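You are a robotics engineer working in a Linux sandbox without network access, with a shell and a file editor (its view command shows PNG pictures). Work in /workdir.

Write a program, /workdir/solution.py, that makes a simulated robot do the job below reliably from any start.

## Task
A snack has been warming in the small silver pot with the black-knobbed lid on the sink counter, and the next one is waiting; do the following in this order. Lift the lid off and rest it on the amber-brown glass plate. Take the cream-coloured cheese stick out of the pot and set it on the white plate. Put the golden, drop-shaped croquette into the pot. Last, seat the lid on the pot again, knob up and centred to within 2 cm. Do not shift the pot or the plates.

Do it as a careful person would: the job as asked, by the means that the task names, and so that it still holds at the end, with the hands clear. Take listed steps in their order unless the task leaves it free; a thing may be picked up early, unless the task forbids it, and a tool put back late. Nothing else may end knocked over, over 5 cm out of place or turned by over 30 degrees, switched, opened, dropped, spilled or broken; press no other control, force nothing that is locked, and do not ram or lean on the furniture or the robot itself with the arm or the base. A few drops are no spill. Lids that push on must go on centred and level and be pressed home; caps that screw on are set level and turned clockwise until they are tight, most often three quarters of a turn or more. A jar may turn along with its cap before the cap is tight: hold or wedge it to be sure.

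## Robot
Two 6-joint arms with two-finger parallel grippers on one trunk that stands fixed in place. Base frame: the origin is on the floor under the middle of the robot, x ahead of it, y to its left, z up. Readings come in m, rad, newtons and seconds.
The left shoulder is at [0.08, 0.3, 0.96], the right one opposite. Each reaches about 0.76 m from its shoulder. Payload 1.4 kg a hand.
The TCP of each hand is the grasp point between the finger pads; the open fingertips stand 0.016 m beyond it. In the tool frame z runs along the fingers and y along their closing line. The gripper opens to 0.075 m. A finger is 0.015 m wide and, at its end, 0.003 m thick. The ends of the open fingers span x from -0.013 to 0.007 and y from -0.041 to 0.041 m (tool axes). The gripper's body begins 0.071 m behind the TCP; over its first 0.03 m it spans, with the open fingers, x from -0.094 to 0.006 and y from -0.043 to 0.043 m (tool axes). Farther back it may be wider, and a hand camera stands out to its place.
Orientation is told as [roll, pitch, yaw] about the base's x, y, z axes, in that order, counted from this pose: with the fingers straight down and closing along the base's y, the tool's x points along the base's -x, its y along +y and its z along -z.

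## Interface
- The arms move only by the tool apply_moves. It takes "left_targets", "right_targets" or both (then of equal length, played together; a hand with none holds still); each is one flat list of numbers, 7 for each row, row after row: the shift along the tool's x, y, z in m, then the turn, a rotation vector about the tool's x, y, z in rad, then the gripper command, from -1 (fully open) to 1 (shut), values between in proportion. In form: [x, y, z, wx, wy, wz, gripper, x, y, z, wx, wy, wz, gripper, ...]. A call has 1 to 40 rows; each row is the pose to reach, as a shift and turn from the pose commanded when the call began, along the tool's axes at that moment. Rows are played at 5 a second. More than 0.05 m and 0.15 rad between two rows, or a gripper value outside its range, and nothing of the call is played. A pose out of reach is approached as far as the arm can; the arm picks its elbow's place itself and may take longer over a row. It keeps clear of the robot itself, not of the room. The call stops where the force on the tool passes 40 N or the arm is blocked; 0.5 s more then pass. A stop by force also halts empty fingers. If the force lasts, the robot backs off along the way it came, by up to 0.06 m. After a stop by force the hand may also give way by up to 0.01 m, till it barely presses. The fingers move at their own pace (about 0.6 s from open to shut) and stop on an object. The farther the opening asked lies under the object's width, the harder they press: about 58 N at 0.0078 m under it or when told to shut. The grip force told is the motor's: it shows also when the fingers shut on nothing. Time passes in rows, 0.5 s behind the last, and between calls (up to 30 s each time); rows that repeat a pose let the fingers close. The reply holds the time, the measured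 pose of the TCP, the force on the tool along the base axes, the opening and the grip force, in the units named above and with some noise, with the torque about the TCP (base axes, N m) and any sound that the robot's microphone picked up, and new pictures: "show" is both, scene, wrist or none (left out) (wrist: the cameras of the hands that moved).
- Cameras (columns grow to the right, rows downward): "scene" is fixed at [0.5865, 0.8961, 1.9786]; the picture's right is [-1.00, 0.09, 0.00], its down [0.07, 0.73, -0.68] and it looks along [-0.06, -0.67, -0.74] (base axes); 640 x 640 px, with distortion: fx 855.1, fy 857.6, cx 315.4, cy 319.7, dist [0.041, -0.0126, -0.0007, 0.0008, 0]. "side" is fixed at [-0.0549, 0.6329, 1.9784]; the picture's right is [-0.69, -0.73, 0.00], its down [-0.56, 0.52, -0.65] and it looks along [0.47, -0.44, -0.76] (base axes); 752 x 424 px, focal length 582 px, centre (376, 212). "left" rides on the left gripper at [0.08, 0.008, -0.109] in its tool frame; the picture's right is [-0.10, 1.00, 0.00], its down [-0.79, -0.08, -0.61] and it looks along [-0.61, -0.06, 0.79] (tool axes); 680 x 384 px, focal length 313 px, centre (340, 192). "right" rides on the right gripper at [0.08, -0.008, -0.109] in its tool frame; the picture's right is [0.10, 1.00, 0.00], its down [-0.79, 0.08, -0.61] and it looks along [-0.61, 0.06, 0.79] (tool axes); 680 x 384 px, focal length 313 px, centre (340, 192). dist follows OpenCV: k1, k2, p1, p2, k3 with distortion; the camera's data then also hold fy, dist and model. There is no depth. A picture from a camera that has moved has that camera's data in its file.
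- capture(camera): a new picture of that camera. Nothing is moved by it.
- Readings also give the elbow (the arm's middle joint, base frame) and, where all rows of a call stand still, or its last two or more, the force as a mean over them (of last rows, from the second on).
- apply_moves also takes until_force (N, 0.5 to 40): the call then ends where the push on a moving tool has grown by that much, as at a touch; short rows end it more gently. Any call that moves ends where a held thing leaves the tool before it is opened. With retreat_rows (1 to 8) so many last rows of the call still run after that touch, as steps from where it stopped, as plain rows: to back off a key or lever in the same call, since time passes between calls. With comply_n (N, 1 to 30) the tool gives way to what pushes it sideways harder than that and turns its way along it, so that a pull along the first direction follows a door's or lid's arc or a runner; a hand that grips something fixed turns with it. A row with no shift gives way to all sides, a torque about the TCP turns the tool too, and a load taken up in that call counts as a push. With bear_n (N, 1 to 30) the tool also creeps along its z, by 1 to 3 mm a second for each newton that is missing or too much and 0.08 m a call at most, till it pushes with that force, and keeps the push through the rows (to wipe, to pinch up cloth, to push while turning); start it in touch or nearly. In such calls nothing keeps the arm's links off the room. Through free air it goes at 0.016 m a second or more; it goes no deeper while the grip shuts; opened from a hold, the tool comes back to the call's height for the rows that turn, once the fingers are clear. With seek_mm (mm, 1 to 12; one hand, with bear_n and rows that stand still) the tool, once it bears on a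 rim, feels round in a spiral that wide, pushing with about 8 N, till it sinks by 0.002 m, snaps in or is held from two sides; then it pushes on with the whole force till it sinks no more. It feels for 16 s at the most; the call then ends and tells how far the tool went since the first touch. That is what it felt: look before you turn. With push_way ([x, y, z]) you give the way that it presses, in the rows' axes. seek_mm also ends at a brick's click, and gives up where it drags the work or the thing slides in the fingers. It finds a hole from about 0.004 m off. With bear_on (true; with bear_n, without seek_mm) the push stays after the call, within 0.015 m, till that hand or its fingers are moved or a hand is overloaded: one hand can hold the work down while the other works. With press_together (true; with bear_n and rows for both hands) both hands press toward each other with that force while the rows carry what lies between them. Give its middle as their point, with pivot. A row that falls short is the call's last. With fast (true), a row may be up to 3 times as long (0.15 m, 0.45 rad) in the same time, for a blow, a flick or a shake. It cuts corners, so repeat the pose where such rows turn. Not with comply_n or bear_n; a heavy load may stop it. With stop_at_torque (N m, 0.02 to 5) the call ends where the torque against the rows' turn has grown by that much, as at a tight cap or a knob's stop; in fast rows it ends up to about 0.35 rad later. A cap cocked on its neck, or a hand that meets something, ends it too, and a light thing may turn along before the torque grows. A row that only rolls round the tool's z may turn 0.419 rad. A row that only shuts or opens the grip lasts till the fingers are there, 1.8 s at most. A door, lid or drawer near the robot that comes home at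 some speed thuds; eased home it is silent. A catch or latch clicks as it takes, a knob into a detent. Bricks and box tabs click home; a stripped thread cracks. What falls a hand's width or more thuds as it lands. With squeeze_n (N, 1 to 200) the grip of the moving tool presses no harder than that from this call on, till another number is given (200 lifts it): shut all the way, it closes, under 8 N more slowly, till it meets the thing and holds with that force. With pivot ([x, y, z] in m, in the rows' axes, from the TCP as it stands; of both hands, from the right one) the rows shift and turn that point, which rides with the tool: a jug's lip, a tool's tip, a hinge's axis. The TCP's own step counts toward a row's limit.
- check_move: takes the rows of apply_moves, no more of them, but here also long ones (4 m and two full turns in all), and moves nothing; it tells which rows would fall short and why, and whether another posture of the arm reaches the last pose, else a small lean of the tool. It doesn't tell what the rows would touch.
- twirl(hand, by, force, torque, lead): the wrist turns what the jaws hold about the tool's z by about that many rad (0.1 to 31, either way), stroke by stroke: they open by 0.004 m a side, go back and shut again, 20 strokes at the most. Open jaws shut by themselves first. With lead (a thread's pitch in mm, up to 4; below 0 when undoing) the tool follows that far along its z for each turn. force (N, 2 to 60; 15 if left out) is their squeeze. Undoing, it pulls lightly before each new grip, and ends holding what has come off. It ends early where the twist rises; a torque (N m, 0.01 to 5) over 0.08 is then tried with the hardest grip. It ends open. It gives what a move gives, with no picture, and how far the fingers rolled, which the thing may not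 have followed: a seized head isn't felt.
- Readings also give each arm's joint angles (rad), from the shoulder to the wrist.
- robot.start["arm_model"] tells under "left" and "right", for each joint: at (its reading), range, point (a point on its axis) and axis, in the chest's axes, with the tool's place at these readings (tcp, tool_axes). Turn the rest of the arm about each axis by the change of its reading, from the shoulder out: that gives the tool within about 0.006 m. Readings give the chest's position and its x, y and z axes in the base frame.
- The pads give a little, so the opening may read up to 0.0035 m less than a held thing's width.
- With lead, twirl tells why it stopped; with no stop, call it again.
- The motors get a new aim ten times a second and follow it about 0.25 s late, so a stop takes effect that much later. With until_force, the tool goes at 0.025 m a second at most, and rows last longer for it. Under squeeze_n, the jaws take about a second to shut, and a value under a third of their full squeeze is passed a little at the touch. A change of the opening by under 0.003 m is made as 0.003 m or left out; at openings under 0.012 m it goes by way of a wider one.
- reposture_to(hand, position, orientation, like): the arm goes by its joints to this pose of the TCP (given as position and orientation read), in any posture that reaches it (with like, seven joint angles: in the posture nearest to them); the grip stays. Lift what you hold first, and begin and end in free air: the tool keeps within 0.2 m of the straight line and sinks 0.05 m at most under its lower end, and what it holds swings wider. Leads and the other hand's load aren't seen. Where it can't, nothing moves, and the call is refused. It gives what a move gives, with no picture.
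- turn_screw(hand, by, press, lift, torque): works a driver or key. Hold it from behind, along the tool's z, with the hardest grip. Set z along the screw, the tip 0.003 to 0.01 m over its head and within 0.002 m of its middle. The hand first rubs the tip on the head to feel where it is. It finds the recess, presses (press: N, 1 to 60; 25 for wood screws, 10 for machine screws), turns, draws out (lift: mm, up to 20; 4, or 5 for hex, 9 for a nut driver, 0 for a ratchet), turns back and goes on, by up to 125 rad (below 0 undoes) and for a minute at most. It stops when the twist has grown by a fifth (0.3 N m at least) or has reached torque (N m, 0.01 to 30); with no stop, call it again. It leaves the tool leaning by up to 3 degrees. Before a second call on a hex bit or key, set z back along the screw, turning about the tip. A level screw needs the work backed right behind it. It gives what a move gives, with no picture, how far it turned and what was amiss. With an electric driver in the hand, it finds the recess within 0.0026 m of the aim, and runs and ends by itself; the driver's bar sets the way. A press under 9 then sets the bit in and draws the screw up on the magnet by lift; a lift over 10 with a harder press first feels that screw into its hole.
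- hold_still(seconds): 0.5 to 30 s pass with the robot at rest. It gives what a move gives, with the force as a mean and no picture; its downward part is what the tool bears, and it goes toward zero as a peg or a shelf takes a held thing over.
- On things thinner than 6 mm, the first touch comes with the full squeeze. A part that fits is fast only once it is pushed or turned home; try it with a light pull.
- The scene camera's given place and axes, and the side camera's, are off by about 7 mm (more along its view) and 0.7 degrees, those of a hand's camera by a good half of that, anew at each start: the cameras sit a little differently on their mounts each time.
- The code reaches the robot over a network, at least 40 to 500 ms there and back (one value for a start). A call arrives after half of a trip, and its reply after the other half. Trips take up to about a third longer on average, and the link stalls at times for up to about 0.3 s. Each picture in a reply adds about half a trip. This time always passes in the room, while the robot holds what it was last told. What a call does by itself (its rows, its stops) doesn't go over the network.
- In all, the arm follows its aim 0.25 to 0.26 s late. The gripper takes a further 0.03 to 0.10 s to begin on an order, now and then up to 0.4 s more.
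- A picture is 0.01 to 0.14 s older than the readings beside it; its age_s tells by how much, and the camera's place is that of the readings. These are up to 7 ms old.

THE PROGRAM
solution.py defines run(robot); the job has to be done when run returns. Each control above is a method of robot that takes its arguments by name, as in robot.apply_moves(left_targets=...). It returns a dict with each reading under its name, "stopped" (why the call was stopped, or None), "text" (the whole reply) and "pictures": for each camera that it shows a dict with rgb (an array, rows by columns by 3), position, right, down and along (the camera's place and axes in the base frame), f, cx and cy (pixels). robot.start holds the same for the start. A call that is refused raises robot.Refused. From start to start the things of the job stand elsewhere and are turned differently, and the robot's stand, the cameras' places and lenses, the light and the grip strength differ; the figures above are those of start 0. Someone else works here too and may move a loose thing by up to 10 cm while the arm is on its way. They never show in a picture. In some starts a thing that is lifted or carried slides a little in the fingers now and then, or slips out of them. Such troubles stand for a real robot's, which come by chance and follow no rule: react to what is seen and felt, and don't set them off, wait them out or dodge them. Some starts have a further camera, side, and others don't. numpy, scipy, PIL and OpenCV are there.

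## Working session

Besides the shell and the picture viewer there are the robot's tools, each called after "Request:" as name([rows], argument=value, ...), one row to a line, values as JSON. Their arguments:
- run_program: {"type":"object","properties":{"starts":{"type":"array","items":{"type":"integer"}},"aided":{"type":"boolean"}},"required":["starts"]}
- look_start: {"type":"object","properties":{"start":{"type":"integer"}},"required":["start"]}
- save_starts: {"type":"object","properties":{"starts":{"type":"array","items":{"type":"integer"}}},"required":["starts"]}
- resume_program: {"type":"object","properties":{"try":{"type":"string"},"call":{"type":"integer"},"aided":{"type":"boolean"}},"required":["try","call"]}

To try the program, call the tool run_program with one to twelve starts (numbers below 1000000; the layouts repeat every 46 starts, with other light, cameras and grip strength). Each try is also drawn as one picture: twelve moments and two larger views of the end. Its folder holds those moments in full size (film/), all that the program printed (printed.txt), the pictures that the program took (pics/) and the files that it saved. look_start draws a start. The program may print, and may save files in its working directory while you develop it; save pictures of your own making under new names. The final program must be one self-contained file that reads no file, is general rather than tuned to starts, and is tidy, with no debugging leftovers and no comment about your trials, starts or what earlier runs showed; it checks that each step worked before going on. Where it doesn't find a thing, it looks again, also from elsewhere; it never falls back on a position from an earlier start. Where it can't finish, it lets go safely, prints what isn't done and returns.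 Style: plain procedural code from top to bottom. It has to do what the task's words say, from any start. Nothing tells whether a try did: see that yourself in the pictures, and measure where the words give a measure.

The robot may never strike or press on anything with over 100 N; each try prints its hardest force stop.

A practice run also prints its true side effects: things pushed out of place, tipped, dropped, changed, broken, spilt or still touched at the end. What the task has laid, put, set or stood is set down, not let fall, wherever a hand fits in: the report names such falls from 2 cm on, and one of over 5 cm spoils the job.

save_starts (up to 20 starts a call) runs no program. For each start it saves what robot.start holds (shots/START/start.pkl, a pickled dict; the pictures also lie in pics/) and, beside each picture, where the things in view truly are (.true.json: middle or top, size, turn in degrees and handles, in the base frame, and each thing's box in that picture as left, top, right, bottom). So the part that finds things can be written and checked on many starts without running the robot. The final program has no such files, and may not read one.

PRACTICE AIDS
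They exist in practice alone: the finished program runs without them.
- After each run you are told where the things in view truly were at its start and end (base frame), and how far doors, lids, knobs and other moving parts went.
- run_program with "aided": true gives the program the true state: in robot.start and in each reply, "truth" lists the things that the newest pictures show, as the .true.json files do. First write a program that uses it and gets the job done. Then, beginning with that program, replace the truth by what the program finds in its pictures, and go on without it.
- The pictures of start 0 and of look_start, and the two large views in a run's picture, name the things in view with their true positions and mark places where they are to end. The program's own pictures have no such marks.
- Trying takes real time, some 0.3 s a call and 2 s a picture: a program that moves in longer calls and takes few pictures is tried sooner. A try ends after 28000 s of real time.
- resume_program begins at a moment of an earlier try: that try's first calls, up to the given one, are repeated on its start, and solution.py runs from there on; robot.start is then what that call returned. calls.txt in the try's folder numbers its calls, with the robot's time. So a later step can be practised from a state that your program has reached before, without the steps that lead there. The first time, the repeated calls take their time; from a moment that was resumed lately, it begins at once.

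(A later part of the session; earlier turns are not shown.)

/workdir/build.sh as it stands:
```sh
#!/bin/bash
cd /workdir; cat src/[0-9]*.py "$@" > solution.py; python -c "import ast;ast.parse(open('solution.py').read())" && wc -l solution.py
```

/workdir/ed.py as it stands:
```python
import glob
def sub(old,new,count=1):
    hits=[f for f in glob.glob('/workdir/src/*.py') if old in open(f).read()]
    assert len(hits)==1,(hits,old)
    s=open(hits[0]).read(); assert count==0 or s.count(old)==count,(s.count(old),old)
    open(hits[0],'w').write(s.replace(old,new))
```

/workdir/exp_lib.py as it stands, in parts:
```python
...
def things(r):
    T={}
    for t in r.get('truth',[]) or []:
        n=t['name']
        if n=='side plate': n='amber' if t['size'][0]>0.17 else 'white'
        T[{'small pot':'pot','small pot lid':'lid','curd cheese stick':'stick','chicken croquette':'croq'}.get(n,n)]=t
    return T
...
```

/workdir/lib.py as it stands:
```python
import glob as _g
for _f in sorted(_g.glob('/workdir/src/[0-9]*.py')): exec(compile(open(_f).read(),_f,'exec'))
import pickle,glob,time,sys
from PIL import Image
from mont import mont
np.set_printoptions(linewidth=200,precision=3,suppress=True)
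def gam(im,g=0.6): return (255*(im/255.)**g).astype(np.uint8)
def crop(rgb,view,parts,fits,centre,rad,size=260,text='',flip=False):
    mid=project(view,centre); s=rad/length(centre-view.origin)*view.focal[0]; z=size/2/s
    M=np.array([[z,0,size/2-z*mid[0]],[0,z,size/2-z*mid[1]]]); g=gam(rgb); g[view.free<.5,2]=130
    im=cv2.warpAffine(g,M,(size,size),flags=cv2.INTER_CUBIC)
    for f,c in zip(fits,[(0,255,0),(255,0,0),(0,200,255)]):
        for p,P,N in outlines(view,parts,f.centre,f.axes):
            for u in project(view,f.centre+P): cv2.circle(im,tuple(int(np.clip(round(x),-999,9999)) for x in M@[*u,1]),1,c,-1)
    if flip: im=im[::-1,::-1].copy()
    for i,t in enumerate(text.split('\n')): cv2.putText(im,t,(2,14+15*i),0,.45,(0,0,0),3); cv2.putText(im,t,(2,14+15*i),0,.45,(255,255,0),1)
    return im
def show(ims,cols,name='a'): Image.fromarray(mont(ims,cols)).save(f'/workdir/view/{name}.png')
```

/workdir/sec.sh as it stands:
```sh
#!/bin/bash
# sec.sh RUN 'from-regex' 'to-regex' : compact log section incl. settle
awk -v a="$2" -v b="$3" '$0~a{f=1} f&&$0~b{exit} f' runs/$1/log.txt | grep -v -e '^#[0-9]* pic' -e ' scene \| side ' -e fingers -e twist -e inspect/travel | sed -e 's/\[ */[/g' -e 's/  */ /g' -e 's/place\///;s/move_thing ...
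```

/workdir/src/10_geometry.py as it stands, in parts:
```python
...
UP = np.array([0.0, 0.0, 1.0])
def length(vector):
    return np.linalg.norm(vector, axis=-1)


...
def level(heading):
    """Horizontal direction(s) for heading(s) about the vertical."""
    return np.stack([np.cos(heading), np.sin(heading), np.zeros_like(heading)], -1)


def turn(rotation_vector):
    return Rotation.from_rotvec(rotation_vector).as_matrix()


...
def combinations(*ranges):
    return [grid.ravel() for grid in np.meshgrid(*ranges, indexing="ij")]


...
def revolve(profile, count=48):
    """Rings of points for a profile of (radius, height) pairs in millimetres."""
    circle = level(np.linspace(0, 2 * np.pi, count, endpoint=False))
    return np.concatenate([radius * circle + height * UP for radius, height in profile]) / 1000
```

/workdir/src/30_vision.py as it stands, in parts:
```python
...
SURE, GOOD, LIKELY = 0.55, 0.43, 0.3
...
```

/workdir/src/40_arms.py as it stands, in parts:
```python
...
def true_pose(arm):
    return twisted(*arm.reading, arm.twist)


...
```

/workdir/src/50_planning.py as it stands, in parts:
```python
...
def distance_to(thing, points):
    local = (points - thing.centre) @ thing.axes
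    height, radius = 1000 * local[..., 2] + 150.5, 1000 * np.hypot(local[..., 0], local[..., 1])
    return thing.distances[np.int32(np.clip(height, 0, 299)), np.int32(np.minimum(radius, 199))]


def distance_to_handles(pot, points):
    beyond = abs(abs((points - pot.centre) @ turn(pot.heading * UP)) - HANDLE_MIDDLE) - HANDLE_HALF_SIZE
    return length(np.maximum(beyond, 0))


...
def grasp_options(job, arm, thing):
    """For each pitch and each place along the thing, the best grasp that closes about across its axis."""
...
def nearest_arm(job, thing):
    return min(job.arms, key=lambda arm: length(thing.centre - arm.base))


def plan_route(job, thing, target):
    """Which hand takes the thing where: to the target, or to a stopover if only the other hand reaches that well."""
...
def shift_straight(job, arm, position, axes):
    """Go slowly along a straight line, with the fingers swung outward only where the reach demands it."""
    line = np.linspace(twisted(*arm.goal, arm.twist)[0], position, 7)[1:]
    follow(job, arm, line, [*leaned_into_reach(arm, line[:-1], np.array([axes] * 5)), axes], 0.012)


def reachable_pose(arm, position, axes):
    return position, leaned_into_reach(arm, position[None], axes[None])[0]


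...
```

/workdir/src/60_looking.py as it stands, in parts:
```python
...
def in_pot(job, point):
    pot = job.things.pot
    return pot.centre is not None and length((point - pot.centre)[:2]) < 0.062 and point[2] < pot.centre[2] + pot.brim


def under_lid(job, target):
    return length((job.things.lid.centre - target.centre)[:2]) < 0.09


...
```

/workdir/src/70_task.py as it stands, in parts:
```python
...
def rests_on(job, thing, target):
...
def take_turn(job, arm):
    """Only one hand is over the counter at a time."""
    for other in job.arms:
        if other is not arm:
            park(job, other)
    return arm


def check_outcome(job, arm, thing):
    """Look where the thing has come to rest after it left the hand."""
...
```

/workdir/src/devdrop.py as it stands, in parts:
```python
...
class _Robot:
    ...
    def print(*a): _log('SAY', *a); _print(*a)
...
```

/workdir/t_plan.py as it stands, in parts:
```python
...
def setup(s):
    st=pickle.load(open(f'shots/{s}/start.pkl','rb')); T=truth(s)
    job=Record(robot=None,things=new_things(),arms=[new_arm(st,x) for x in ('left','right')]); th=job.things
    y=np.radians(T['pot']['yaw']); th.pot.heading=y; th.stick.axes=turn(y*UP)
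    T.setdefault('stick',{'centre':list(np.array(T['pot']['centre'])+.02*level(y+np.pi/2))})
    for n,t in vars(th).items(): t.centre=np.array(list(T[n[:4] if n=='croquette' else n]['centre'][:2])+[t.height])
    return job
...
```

View /workdir/view/a.png

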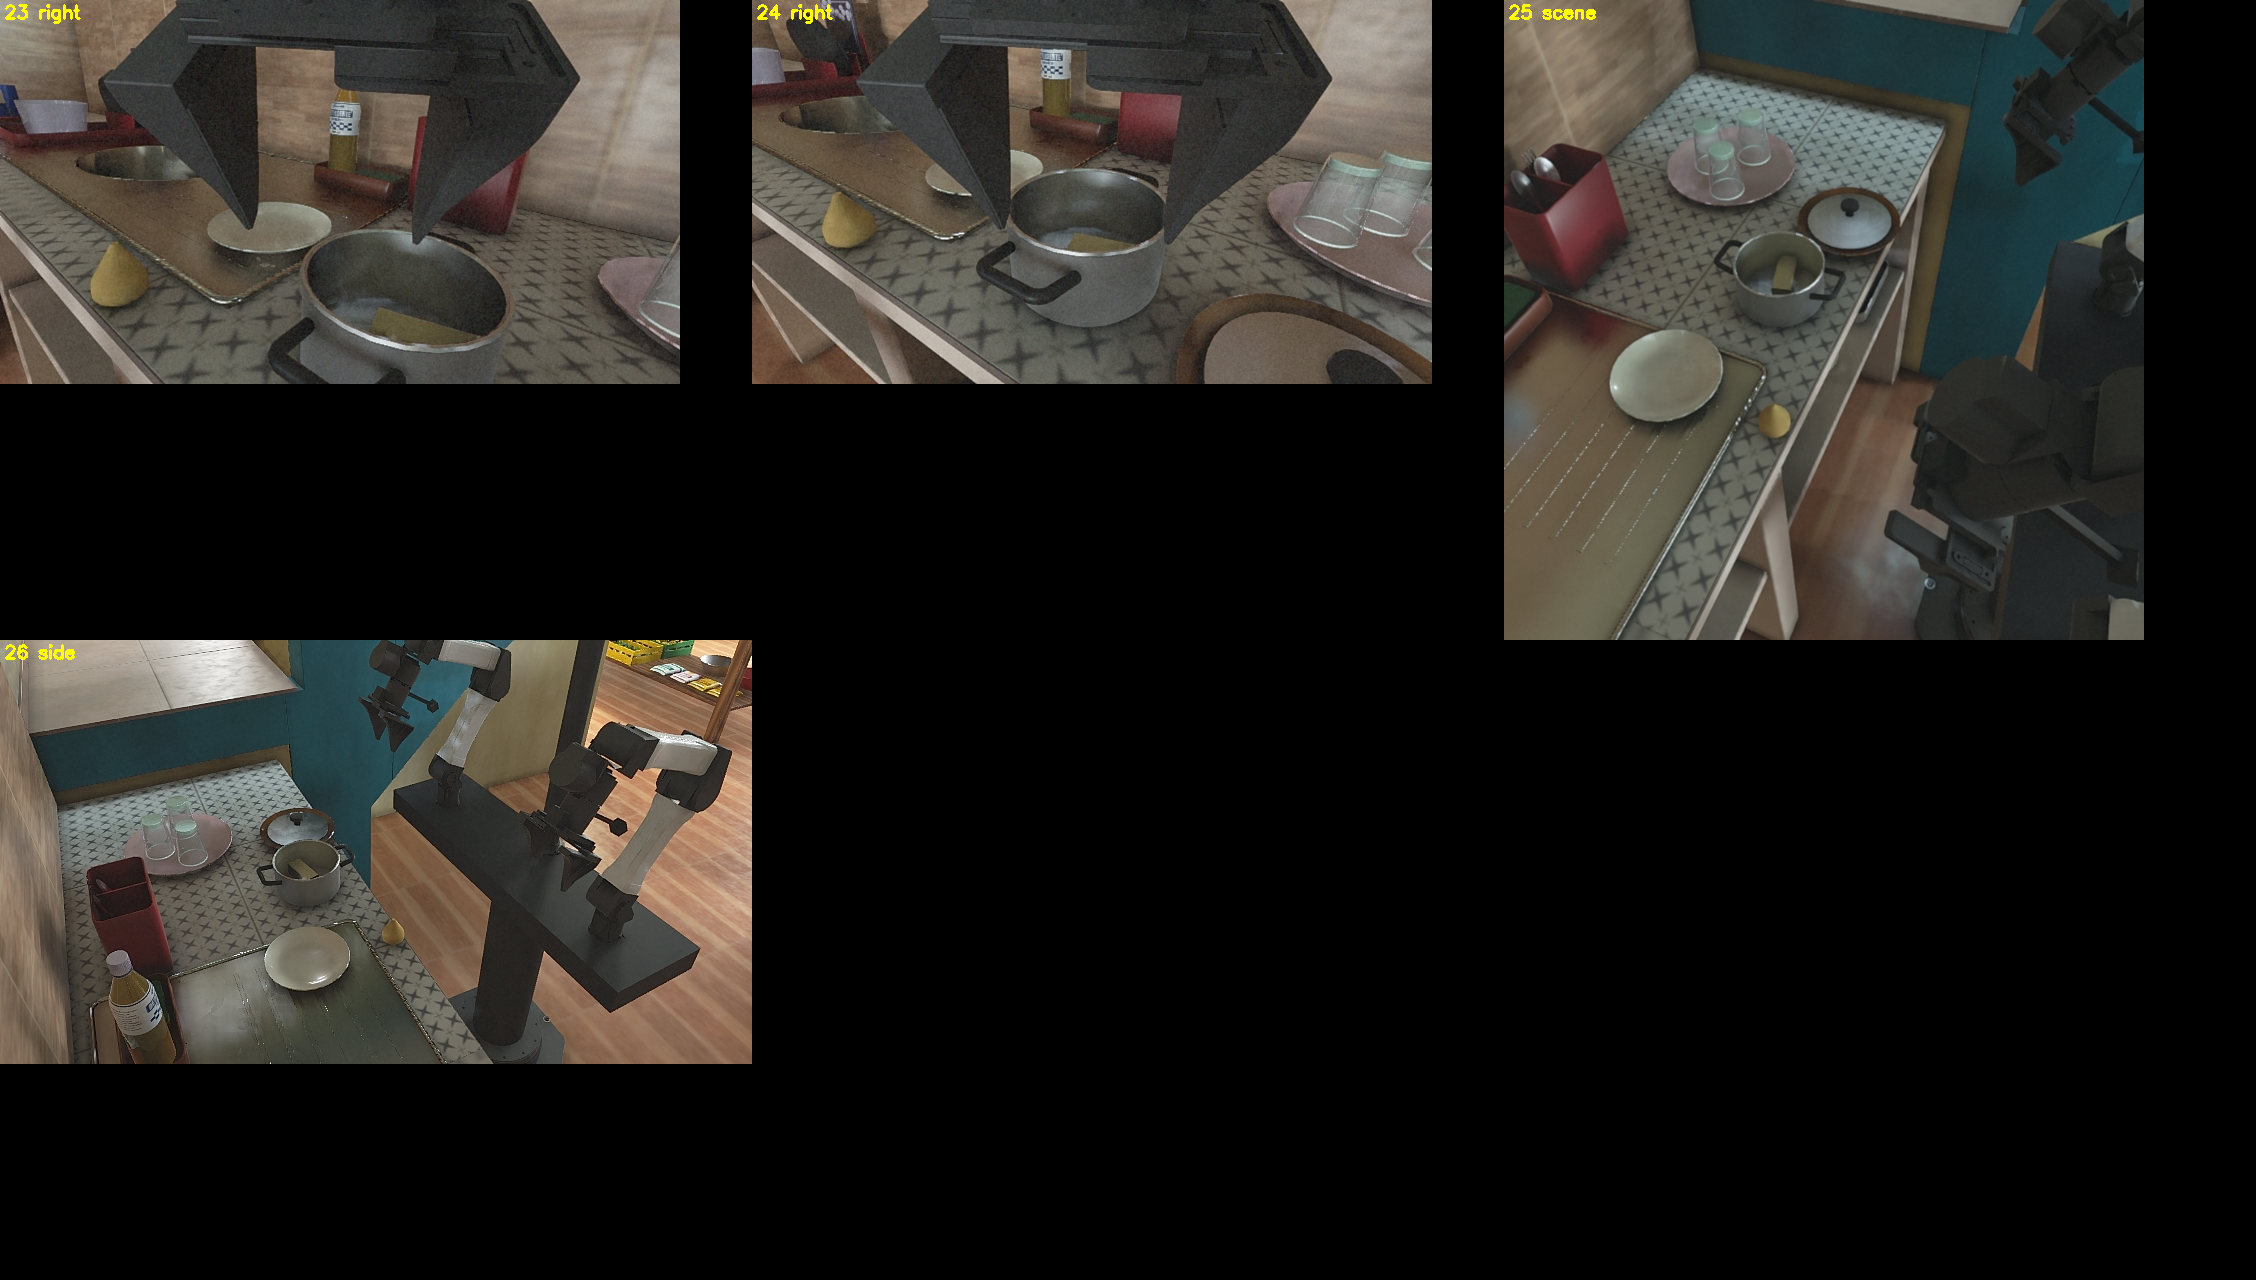

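```bash
cd /workdir && grep -B4 -A3 '!!' runs/018_start47/log.txt | grep -v -e '^#[0-9]* pic' | sed -e 's/\[ */[/g' -e 's/  */ /g' -e 's/ miss.*gap/ gap/' | cut -c1-130 | tail -9; cat > t_inpot.py <<'E'
from t_plan import *
def one(s):
    job=setup(s); th=job.things; rng=np.random.default_rng(s); row=[]
    th.lid.centre=th.amber.centre-.004*UP
    for k in range(8):
        while True:
            h=rng.uniform(0,np.pi); off=np.append(rng.uniform(-.035,.035,2),0.02); ax=turn(h*UP)@turn([0,np.pi/2,0])
            if length((off+th.stick.parts[0].cloud@ax.T)[:,:2]).max()<.064: break
        th.stick.centre,th.stick.axes=th.pot.centre+off,ax
        G=[g for arm in job.arms for g in grasp_options(job,arm,th.stick)]
        g=min(G,key=lambda g:g.cost) if G else None
        row.append('x%3.0f h%3.0f '%(off[0]*1000,np.degrees(h))+('%s c%2.0f p%2.0f'%(g.arm.side[0],g.cost,np.degrees(np.arccos(-g.axes[2,2]))) if g else '   ---   '))
    return '%2d '%s+'|'.join(row)
if __name__=='__main__':
    with Pool(2) as P: print('\n'.join(P.map(one,range(0,14),1)))
E
time OMP_NUM_THREADS=1 timeout 550 python3 t_inpot.py
```

```text
#74 t=112 l move_thing/pick/settle 3 at [0.5838 -0.004 0.9887] pitch 48 gap 0.054 0.0
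 TRUE stick [0.581, -0.015, 0.961] tilt 0 yaw -93.0 
#75 t=116 l move_thing/pick/set_opening 10 at [0.5839 -0.0046 0.9865] pitch 48 gap 0.0346 2.9
 TRUE stick [0.577, -0.012, 0.964] tilt 0 yaw -109.0 
 !! stopped in row 4 (left hand): the held thing left the tool; the commanded pose is now the measured one ['stopped in row 4 (lef
#76 t=117 l move_thing/pick/shift_straight 5 at [0.5807 -0.0031 1. ] pitch 47 gap 0.0281 3.2
SAY Setback: stopped in row 4 (left hand): the held thing left the tool; the commanded pose is now the measured one.
 TRUE stick [0.576, -0.011, 0.963] tilt 1 yaw -109.0 
 0 x 16 h109    ---   |x 12 h 22    ---   |x 13 h177    ---   |x  2 h130    ---   |x  5 h 64    ---   |x-11 h107    ---   |x-19 h160    ---   |x-24 h 61    ---   
 1 x-13 h171    ---   |x -6 h149    ---   |x 18 h  5 r c13 p40|x 20 h 59 r c19 p44|x-26 h 82    ---   |x-17 h 37    ---   |x 16 h173    ---   |x-27 h 93    ---   
 2 x-14 h 47    ---   |x  7 h 17 r c 8 p36|x 12 h 78 r c13 p40|x 10 h153 l c 8 p48|x -0 h149    ---   |x  2 h 61 r c17 p36|x -6 h138    ---   |x-22 h 31 r c18 p36
 3 x-28 h105    ---   |x -8 h 20 r c 5 p12|x  6 h 78 r c10 p12|x-15 h172 r c 5 p12|x-14 h175 r c 4 p12|x  6 h161 r c 2 p20|x-29 h 67    ---   |x-20 h168 r c 4 p12
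 4 x  8 h 15 r c10 p36|x 28 h 98 l c20 p44|x  8 h 32 r c 5 p40|x -0 h 90    ---   |x-11 h173    ---   |x 12 h 89 r c14 p44|x 13 h 39 r c 3 p40|x -3 h 34 r c 7 p36
 5 x 22 h145    ---   |x 11 h180    ---   |x -8 h152    ---   |x-21 h 79    ---   |x-13 h145    ---   |x -4 h126    ---   |x-13 h 42    ---   |x  0 h 91    ---   
 6 x-11 h 97    ---   |x-12 h121    ---   |x -5 h153    ---   |x-22 h 22    ---   |x-13 h106    ---   |x -3 h160    ---   |x-17 h 27    ---   |x-16 h 17 r c19 p44
 7 x-14 h 41    ---   |x-14 h 84    ---   |x -4 h 46 r c10 p40|x  1 h  6 r c10 p40|x  9 h165 r c10 p36|x 13 h 35    ---   |x-16 h 28    ---   |x 24 h 92 r c19 p44
 8 x-21 h 33    ---   |x-17 h 76    ---   |x -9 h 27 r c 7 p32|x  8 h 71 r c 9 p36|x 17 h 90 r c16 p32|x-16 h 81    ---   |x  5 h 92 r c12 p40|x-13 h129    ---   
 9 x-15 h157    ---   |x-13 h141    ---   |x 17 h 54 r c19 p40|x  7 h 67 r c 9 p44|x -9 h 41 r c 8 p40|x-13 h137    ---   |x  7 h107    ---   |x 19 h 30 r c 3 p40
10 x  1 h 27 r c 9 p16|x-12 h 93    ---   |x-12 h109    ---   |x-18 h 28 r c23 p28|x-18 h 25 r c 3 p16|x 24 h117 r c13 p16|x-25 h 61 r c20 p16|x  5 h 79 r c 6 p12
11 x -0 h 23 r c 7 p44|x -9 h112    ---   |x 12 h142 l c10 p48|x  4 h 37 r c 5 p40|x  6 h 64 r c20 p40|x -5 h161    ---   |x  6 h152    ---   |x 17 h 23    ---   
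12 x-11 h 32 r c11 p36|x-17 h 19 r c 8 p36|x-22 h 47    ---   |x -6 h157    ---   |x 11 h143    ---   |x -6 h108    ---   |x  7 h131    ---   |x -2 h170    ---   
13 x -4 h 15    ---   |x -0 h147 l c 9 p40|x  4 h 40 r c 9 p48|x 11 h173 l c11 p44|x 17 h109    ---   |x -9 h157 l c13 p36|x-13 h 29 r c21 p48|x -3 h 77    ---   
real	0m42.481s
user	1m23.028s
sys	0m0.146s
```

```bash
cd /workdir && python3 - <<'E'
import glob,re
for d in sorted(glob.glob('runs/*')):
    try: L=open(d+'/log.txt').read().split('\n')
    except: continue
    plan='';out=[]
    for i,l in enumerate(L):
        if l.startswith('    plan'): plan=' '.join(l.split()[1:5])
        if '!!' in l and 'left the tool' in l:
            n=[x for x in L[i+1:i+4] if x.startswith('#')][0]
            out.append(f"{plan} row {re.search(r'row (\d+)',l)[1]} {n.split()[3].split('/')[-1]} gap {n.split('gap')[1]}")
    if out: print(d[5:],out)
E
ls runs | awk -F_ '{print $1}' | uniq -c | tr '\n' ' '
```

```text
006_start1 ['lid -> pot right row 12 travel gap  0.0 39.1']
006_start4 ['lid -> pot right row 9 travel gap  0.0 39.5']
010_start18 ['lid -> pot right row 16 travel gap  0.0 0.0']
010_start3 ['cheese stick -> white row 9 set_opening gap  0.0277 3.4']
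010_start7 ['lid -> pot right row 7 travel gap  0.0 0.1']
016_start15 ['cheese stick -> white row 5 travel gap  0.0275 2.9']
016_start16 ['croquette -> pot left row 14 travel gap  0.011 0.1', 'lid -> pot left row 6 travel gap  0.0055 0.1']
016_start17 ['lid -> pot right row 7 travel gap  0.0043 0.0']
016_start19 ['croquette -> pot right row 10 travel gap  0.0238 0.0']
016_start30 ['lid -> pot left row 9 travel gap  0.0 0.0']
017_start21 ['lid -> pot right row 6 travel gap  0.0001 0.1']
017_start8 ['lid -> pot right row 9 travel gap  0.0 0.1']
018_start47 ['cheese stick -> white row 4 shift_straight gap  0.0281 3.2']
018_start48 ['lid -> pot right row 9 travel gap  0.0 0.1']
      1 003       1 004       6 005       3 006       2 007       3 008       2 009      10 010       1 011       1 012       1 013       1 014       1 015      12 016      12 017      12 018 
```

```bash
cd /workdir && for s in 017_start8 017_start21 018_start48; do grep -B9 -A2 '!!' runs/$s/log.txt | grep -v -e '^#[0-9]* pic' -e '!!' -e SAY | sed -e 's/\[ */[/g' -e 's/  */ /g' -e 's/ lead [^]]*]//' -e 's/move_thing.//'| cut -c1-150 | tail -8; echo; done; for s in 017_start9 017_start8; do grep -B2 -A3 'pick/set_opening.*gap 0.03[23]' runs/$s/log.txt | grep -v -e '^#[0-9]* pic' -e '!!' -e SAY | sed -e 's/\[ */[/g' -e 's/  */ /g' -e 's/ lead [^]]*]//' -e 's/move_thing.//'| cut -c1-150; done
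```

```text
#109 t=171 r pick/settle 3 at [0.5039 -0.234 0.9775] pitch 40 miss [-0.3 0.5 -0.4] F [-0.6, -0.4, 0.6] gap 0.0469 0.0
 TRUE lid [0.51, -0.228, 0.955] tilt 1 yaw -101.0 [[0.51, -0.228, 0.972]]
#110 t=174 r pick/set_opening 10 at [0.5038 -0.234 0.9774] pitch 40 miss [-0.4 0.5 -0.5] F [-1.3, 0.9, -0.4] gap 0.0329 32.0
 TRUE lid [0.506, -0.229, 0.972] tilt 2 yaw -101.0 [[0.506, -0.229, 0.989]]
#111 t=176 r pick/shift_straight 5 at [0.5005 -0.2339 0.995 ] pitch 38 miss [-3.2 0.1 -8.4] F [-2.7, -0.5, -4.1] gap 0.0329 32.6
 TRUE lid [0.509, -0.225, 0.955] tilt 3 yaw -104.0 [[0.509, -0.226, 0.972]]
 TRUE amber [0.511, -0.23, 0.932] tilt 0 yaw -10.0 
#112 t=179 r place/travel 18 at [0.5203 -0.1478 1.0661] pitch 40 miss [0. 0. 0.] F [-1.5, 0.5, 0.2] gap 0.0 0.1

#119 t=220 r pick/settle 3 at [0.4983 -0.3239 0.9789] pitch 40 miss [1.1 0.8 3.7] F [0.2, -0.7, 1.4] gap 0.0477 0.0
#120 t=221 r pick/settle 3 at [0.4983 -0.3241 0.9759] pitch 40 miss [1.1 0.6 0.7] F [-0.2, 0.6, 1.0] gap 0.0477 0.1
 TRUE lid [0.5, -0.325, 0.955] tilt 1 yaw -107.0 [[0.5, -0.325, 0.972]]
#121 t=224 r pick/set_opening 10 at [0.4981 -0.3242 0.9757] pitch 40 miss [0.9 0.5 0.5] F [0.6, -0.8, 0.9] gap 0.0329 32.2
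 TRUE lid [0.497, -0.325, 0.973] tilt 2 yaw -107.0 [[0.497, -0.324, 0.99]]
#122 t=226 r pick/shift_straight 5 at [0.4957 -0.3236 0.9943] pitch 39 miss [-2.5 0.6 -7.4] F [-6.5, 0.8, -5.1] gap 0.0329 32.4
 TRUE lid [0.499, -0.325, 0.955] tilt 1 yaw -105.0 [[0.499, -0.325, 0.972]]
#123 t=229 r place/travel 21 at [0.5029 -0.2991 1.0248] pitch 41 miss [0. 0. 0.] F [-0.1, 0.8, -0.9] gap 0.0001 0.1

 TRUE amber [0.482, -0.552, 0.943] tilt 4 yaw -108.0 
#149 t=266 r pick/set_opening 10 at [0.5104 -0.4544 0.9699] pitch 46 miss [2.2 -0.6 5.3] F [0.1, 0.7, 0.3] gap 0.0325 33.4
 TRUE lid [0.508, -0.449, 0.95] tilt 4 yaw -120.0 [[0.508, -0.45, 0.968]]
 TRUE amber [0.474, -0.547, 0.939] tilt 8 yaw -108.0 
#150 t=268 r pick/shift_straight 6 at [0.5031 -0.4521 0.9787] pitch 44 miss [-7.4 2.3 -17.1] F [-3.3, 1.7, -5.9] gap 0.0321 31.7
 TRUE lid [0.517, -0.399, 0.943] tilt 0 yaw -109.0 [[0.517, -0.399, 0.961]]
 TRUE amber [0.478, -0.547, 0.932] tilt 0 yaw -113.0 
#151 t=272 r place/travel 30 at [0.5208 -0.3841 1.0098] pitch 45 miss [0. 0. 0.] F [0.2, -0.6, 0.3] gap 0.0 0.1

#21 t=37 r pick/settle 3 at [0.5659 -0.0457 1.0458] pitch 44 miss [0.8 0.1 0.2] F [-1.6, -1.5, -1.6] gap 0.0469 0.0
 TRUE lid [0.573, -0.042, 1.022] tilt 7 yaw -87.0 [[0.573, -0.044, 1.039]]
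#22 t=40 r pick/set_opening 10 at [0.5674 -0.045 1.0458] pitch 44 miss [2.3 0.8 0.2] F [5.7, 2.9, 4.8] gap 0.0325 37.9
 TRUE lid [0.573, -0.042, 1.049] tilt 8 yaw -87.0 [[0.572, -0.045, 1.066]]
#23 t=42 r pick/shift_straight 5 at [0.5654 -0.0452 1.0725] pitch 47 miss [-1.9 -0.2 0.7] F [-3.3, -2.3, -2.5] gap 0.0325 38.0
 TRUE lid [0.564, -0.279, 0.972] tilt 3 yaw -105.0 [[0.564, -0.279, 0.99]]
--
#112 t=195 r pick/settle 3 at [0.5577 -0.28 0.9782] pitch 44 miss [-0.1 0.4 1. ] F [-2.0, 1.4, 0.6] gap 0.0469 0.1
 TRUE lid [0.563, -0.281, 0.955] tilt 1 yaw -105.0 [[0.563, -0.281, 0.972]]
#113 t=198 r pick/set_opening 10 at [0.558 -0.2798 0.9783] pitch 44 miss [0.2 0.6 1.1] F [-3.4, -0.3, -0.4] gap 0.0325 38.1
 TRUE lid [0.561, -0.281, 0.975] tilt 2 yaw -105.0 [[0.561, -0.281, 0.993]]
#114 t=200 r pick/shift_straight 5 at [0.556 -0.2793 0.9993] pitch 43 miss [-2. 0.5 -5. ] F [-4.3, -0.3, -2.9] gap 0.0325 38.1
 TRUE lid [0.569, -0.041, 1.034] tilt 0 yaw -80.0 [[0.569, -0.041, 1.052]]
#19 t=32 r pick/settle 3 at [0.5389 -0.0464 1.0463] pitch 40 miss [0.1 0.9 0.8] F [4.6, 2.2, 4.1] gap 0.0469 0.0
 TRUE lid [0.544, -0.04, 1.021] tilt 7 yaw -89.0 [[0.544, -0.042, 1.039]]
#20 t=35 r pick/set_opening 10 at [0.5401 -0.0463 1.0458] pitch 40 miss [1.3 1. 0.3] F [5.9, 2.8, 4.7] gap 0.0329 32.2
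 TRUE lid [0.542, -0.041, 1.047] tilt 7 yaw -89.0 [[0.542, -0.043, 1.064]]
#21 t=37 r pick/shift_straight 5 at [0.5382 -0.0471 1.0716] pitch 42 miss [-1.9 -0.8 -0.1] F [5.0, 2.2, 3.4] gap 0.0329 32.2
 TRUE lid [0.508, -0.226, 0.972] tilt 2 yaw -101.0 [[0.508, -0.226, 0.99]]
--
#109 t=171 r pick/settle 3 at [0.5039 -0.234 0.9775] pitch 40 miss [-0.3 0.5 -0.4] F [-0.6, -0.4, 0.6] gap 0.0469 0.0
 TRUE lid [0.51, -0.228, 0.955] tilt 1 yaw -101.0 [[0.51, -0.228, 0.972]]
#110 t=174 r pick/set_opening 10 at [0.5038 -0.234 0.9774] pitch 40 miss [-0.4 0.5 -0.5] F [-1.3, 0.9, -0.4] gap 0.0329 32.0
 TRUE lid [0.506, -0.229, 0.972] tilt 2 yaw -101.0 [[0.506, -0.229, 0.989]]
#111 t=176 r pick/shift_straight 5 at [0.5005 -0.2339 0.995 ] pitch 38 miss [-3.2 0.1 -8.4] F [-2.7, -0.5, -4.1] gap 0.0329 32.6
 TRUE lid [0.509, -0.225, 0.955] tilt 3 yaw -104.0 [[0.509, -0.226, 0.972]]
--
#132 t=206 r pick/settle 3 at [0.5032 -0.2333 0.9786] pitch 40 miss [0.5 -0.8 1.2] F [1.0, 0.3, 0.2] gap 0.0481 0.0
 TRUE lid [0.509, -0.227, 0.955] tilt 2 yaw -104.0 [[0.509, -0.227, 0.972]]
#133 t=209 r pick/set_opening 10 at [0.5031 -0.2322 0.9784] pitch 40 miss [0.4 0.3 1. ] F [-0.3, 0.9, 1.0] gap 0.0329 32.5
 TRUE lid [0.506, -0.228, 0.973] tilt 2 yaw -104.0 [[0.507, -0.228, 0.99]]
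#134 t=210 r pick/shift_straight 5 at [0.5005 -0.233 0.9968] pitch 39 miss [-2.6 -0.8 -7.6] F [-5.9, -0.7, -5.1] gap 0.0329 32.6
 TRUE lid [0.542, -0.041, 1.035] tilt 1 yaw -81.0 [[0.542, -0.04, 1.052]]
```

```bash
cd /workdir && python3 - <<'E'
from ed import sub
sub("unchecked=False, missed_at=[], **details)","unchecked=False, missed_at=[],\n                  taken_by=None, **details)")
sub('''    thing.handled = True
    set_opening''','''    thing.handled, thing.taken_by = True, arm
    set_opening''')
sub('''        check_outcome(job, take_turn(job, nearest_arm(job, thing)), thing)
        if rests_on(job, thing, target):
            return
    arm, target = plan_route(job, thing, target)
    take_turn(job, arm)
    offsets = {}
    if target.parts and not under_lid(job, target):
''','''        check_outcome(job, take_turn(job, thing.taken_by), thing)
        if rests_on(job, thing, target):
            return
    # The hands measure a little differently, so a target that the lid hides is left to the hand that saw it before.
    hidden = thing.handled and under_lid(job, target)
    arm, target = (thing.taken_by, target) if hidden else plan_route(job, thing, target)
    take_turn(job, arm)
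    offsets = {}
    if target.parts and not hidden:
''')
sub('''    position, axes = arm.taken_at = true_pose(arm)
    shift_straight(job, arm, *reachable_pose(arm, position + 0.026 * UP, axes))
''','''    position, axes = true_pose(arm)
    slide = way_out(job, thing)
    arm.taken_at = position + slide, axes
    if slide.any():
        shift_straight(job, arm, *reachable_pose(arm, position + slide + 0.004 * UP, axes))
    shift_straight(job, arm, *reachable_pose(arm, position + slide + 0.026 * UP, axes))
''')
sub('''def ramped(line, heights):''','''def way_out(job, thing):
    """The shortest slide that frees the thing from under a plate's rim or a handle of the pot; mostly none."""
    pot, plates = job.things.pot, (job.things.amber, job.things.white)
    beside = [other for other in (pot, *plates) if length((thing.centre - other.centre)[:2]) > other.radius]
    rising = thing.centre + thing.parts[0].cloud @ thing.axes.T + np.arange(0.008, 0.08, 0.004)[:, None, None] * UP
    distances, headings = combinations(np.arange(0, 0.08, 0.008), np.arange(16) * np.pi / 8)
    for slide in distances[:, None] * level(headings) if len(beside) == 3 else ():
        rooms = [distance_to(other, rising + slide) for other in beside] + [distance_to_handles(pot, rising + slide)]
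        if np.min(rooms) > (0.008 if slide.any() else 0.002):
            return slide
    return np.zeros(3)


def ramped(line, heights):''')
sub("skin=revolve(section, 12),\n","skin=revolve(section, 12),\n                  radius=max(section)[0] / 1000,\n")
sub("- other.skin[:, 0].max() for other","- other.radius for other")
sub("(beside > thing.skin[:, 0].max() + 0.03)","(beside > thing.radius + 0.03)")
sub('''    if found.score < GOOD:
        thing.lost = True''','''    half_hidden = thing.snack and in_pot(job, thing.centre) and length(found.centre - thing.centre) < 0.02
    if found.score < (LIKELY if half_hidden else GOOD):
        thing.lost = True''')
E
python3 - <<'E'
from t_plan import *
job=setup(2); th=job.things
th.lid.centre=np.array([.554,-.182,.926]); t=time.time(); print(way_out(job,th.lid),time.time()-t)
th.lid.centre=np.array([.554,-.2,.926]); t=time.time(); print(way_out(job,th.lid),time.time()-t)
for s in range(36):
    job=setup(s); w=way_out(job,job.things.croquette)
    if w.any(): print(s,w)
E
python3 summ.py '018_*' | cut -c1-130; ./sec.sh 018_start64 'test drop' 'plan croq' | grep -E 'find|TRUE|SAY' | cut -c1-120 | head -20
```

```text
[0. 0. 0.] 0.06758260726928711
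[0. 0. 0.] 0.06776571273803711
018_start29   lid  2 t0|stick  2 t 0|croq 38 t119 z0.940|shift  2  0  0 set 1 again 1 ['END cpu 34 t 261.6'] 
018_start32   lid 22 t0|stick  4 t 0|croq 40 t 50 z0.951|shift  1  0  0 set 1 again 3 ['END cpu 35 t 383.9'] 
018_start34   lid  2 t0|stick  3 t 0|croq 27 t  0 z0.952|shift  0  1  0 set 1 again 0 ['END cpu 35 t 242.9'] 
018_start35   lid  2 t0|stick 25 t 0|croq 35 t  0 z0.952|shift  1  0  0 set 1 again 0 ['END cpu 43 t 245.9'] 
018_start47   lid 11 t5|stick 18 t 0|croq 33 t  0 z0.952|shift  1  0  0 set 2 again 2 ['END cpu 45 t 366.2'] 
018_start48   lid  2 t0|stick  2 t 0|croq 31 t  0 z0.952|shift  2 232  0 set 2 again 0 ['END cpu 50 t 339.9'] 
018_start50   lid  1 t0|stick  5 t 0|croq 32 t  0 z0.952|shift  1  0  0 set 1 again 0 ['END cpu 34 t 229.9'] 
018_start52   lid  2 t0|stick  6 t 0|croq 32 t  0 z0.952|shift  1  0  0 set 1 again 0 ['END cpu 38 t 271.6'] 
018_start53   lid 200 t1|stick 251 t90|croq 246 t  0 z0.948|shift  1  0  0 set 6 again 0 [] 
018_start55   lid  1 t0|stick  4 t90|croq 32 t  0 z0.952|shift  1  0  0 set 1 again 0 ['END cpu 46 t 271.4'] 
018_start59   lid  1 t0|stick  1 t90|croq 30 t  0 z0.952|shift  0  0  1 set 1 again 0 ['END cpu 47 t 285.5'] ['stick 106mm @move_t
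018_start64   lid  2 t0|stick 20 t 0|croq  8 t 97 z0.944|shift  1  0  0 set 2 again 0 ['END cpu 43 t 280.3'] 
SAY Setback: test drop.
 find57 pic35 left pot 0.75/1.00 [0.4761 -0.0449 0.9206] axis [0.02 -0. 1. ] r0.05 err [-13.2 -5.9 0.1]
 find59 pic36 left pot 0.66/0.92 [0.478 -0.0455 0.9221] axis [0.01 -0. 1. ] r0.05 err [-11.7 -6.6 1.6]
 find61 pic37 left croquette 0.00/0.80 [0.5016 0.0412 0.9642] axis [-0.13 -0.09 0.99] r0.05 err [109.3 -35.7 38.1]
 find62 pic37 left croquette 0.01/0.54 [0.4174 0.0619 0.9418] axis [0. -0. 1.] r0.14 err [26.4 -14.1 15.8]
 find63 pic37 left croquette 0.01/0.36 [0.4072 0.0696 0.9446] axis [-0.44 -0.76 -0.49] r0.14 err [11.8 -13.9 3.7]
SAY Setback: the croquette is not where it was expected.
 find69 pic40 left croquette 0.85/1.00 [0.3818 0.0567 0.9407] axis [-0.76 0.44 -0.48] r0.05 err [-16.7 -14.9 -0.1]
```

```bash
cd /workdir && python3 - <<'E'
from ed import sub
sub("combinations(np.arange(0, 0.08, 0.008), np.arange(16) * np.pi / 8)","combinations(np.arange(0, 0.11, 0.008), np.arange(24) * np.pi / 12)")
sub("(0.008 if slide.any() else 0.002)","(0.006 if slide.any() else 0.002)")
E
python3 - <<'E'
from t_plan import *
job=setup(2); th=job.things
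th.lid.centre=np.array([.554,-.182,.926]); t=time.time(); print(way_out(job,th.lid),time.time()-t)
th.lid.centre=np.array([.48,-.185,.926]); t=time.time(); print(way_out(job,th.lid),time.time()-t)
E
python3 mkdrop.py 1:0:0.3 2:0:0.42 32:2:0.8 4:1:0.36 8:3:0.6 10:2:0.65 12:0:0.36 && ./build.sh src/devdrop.py
```

```text
[0.072 0.    0.   ] 0.09325909614562988
[0.    0.024 0.   ] 0.03443741798400879
1429 solution.py
```

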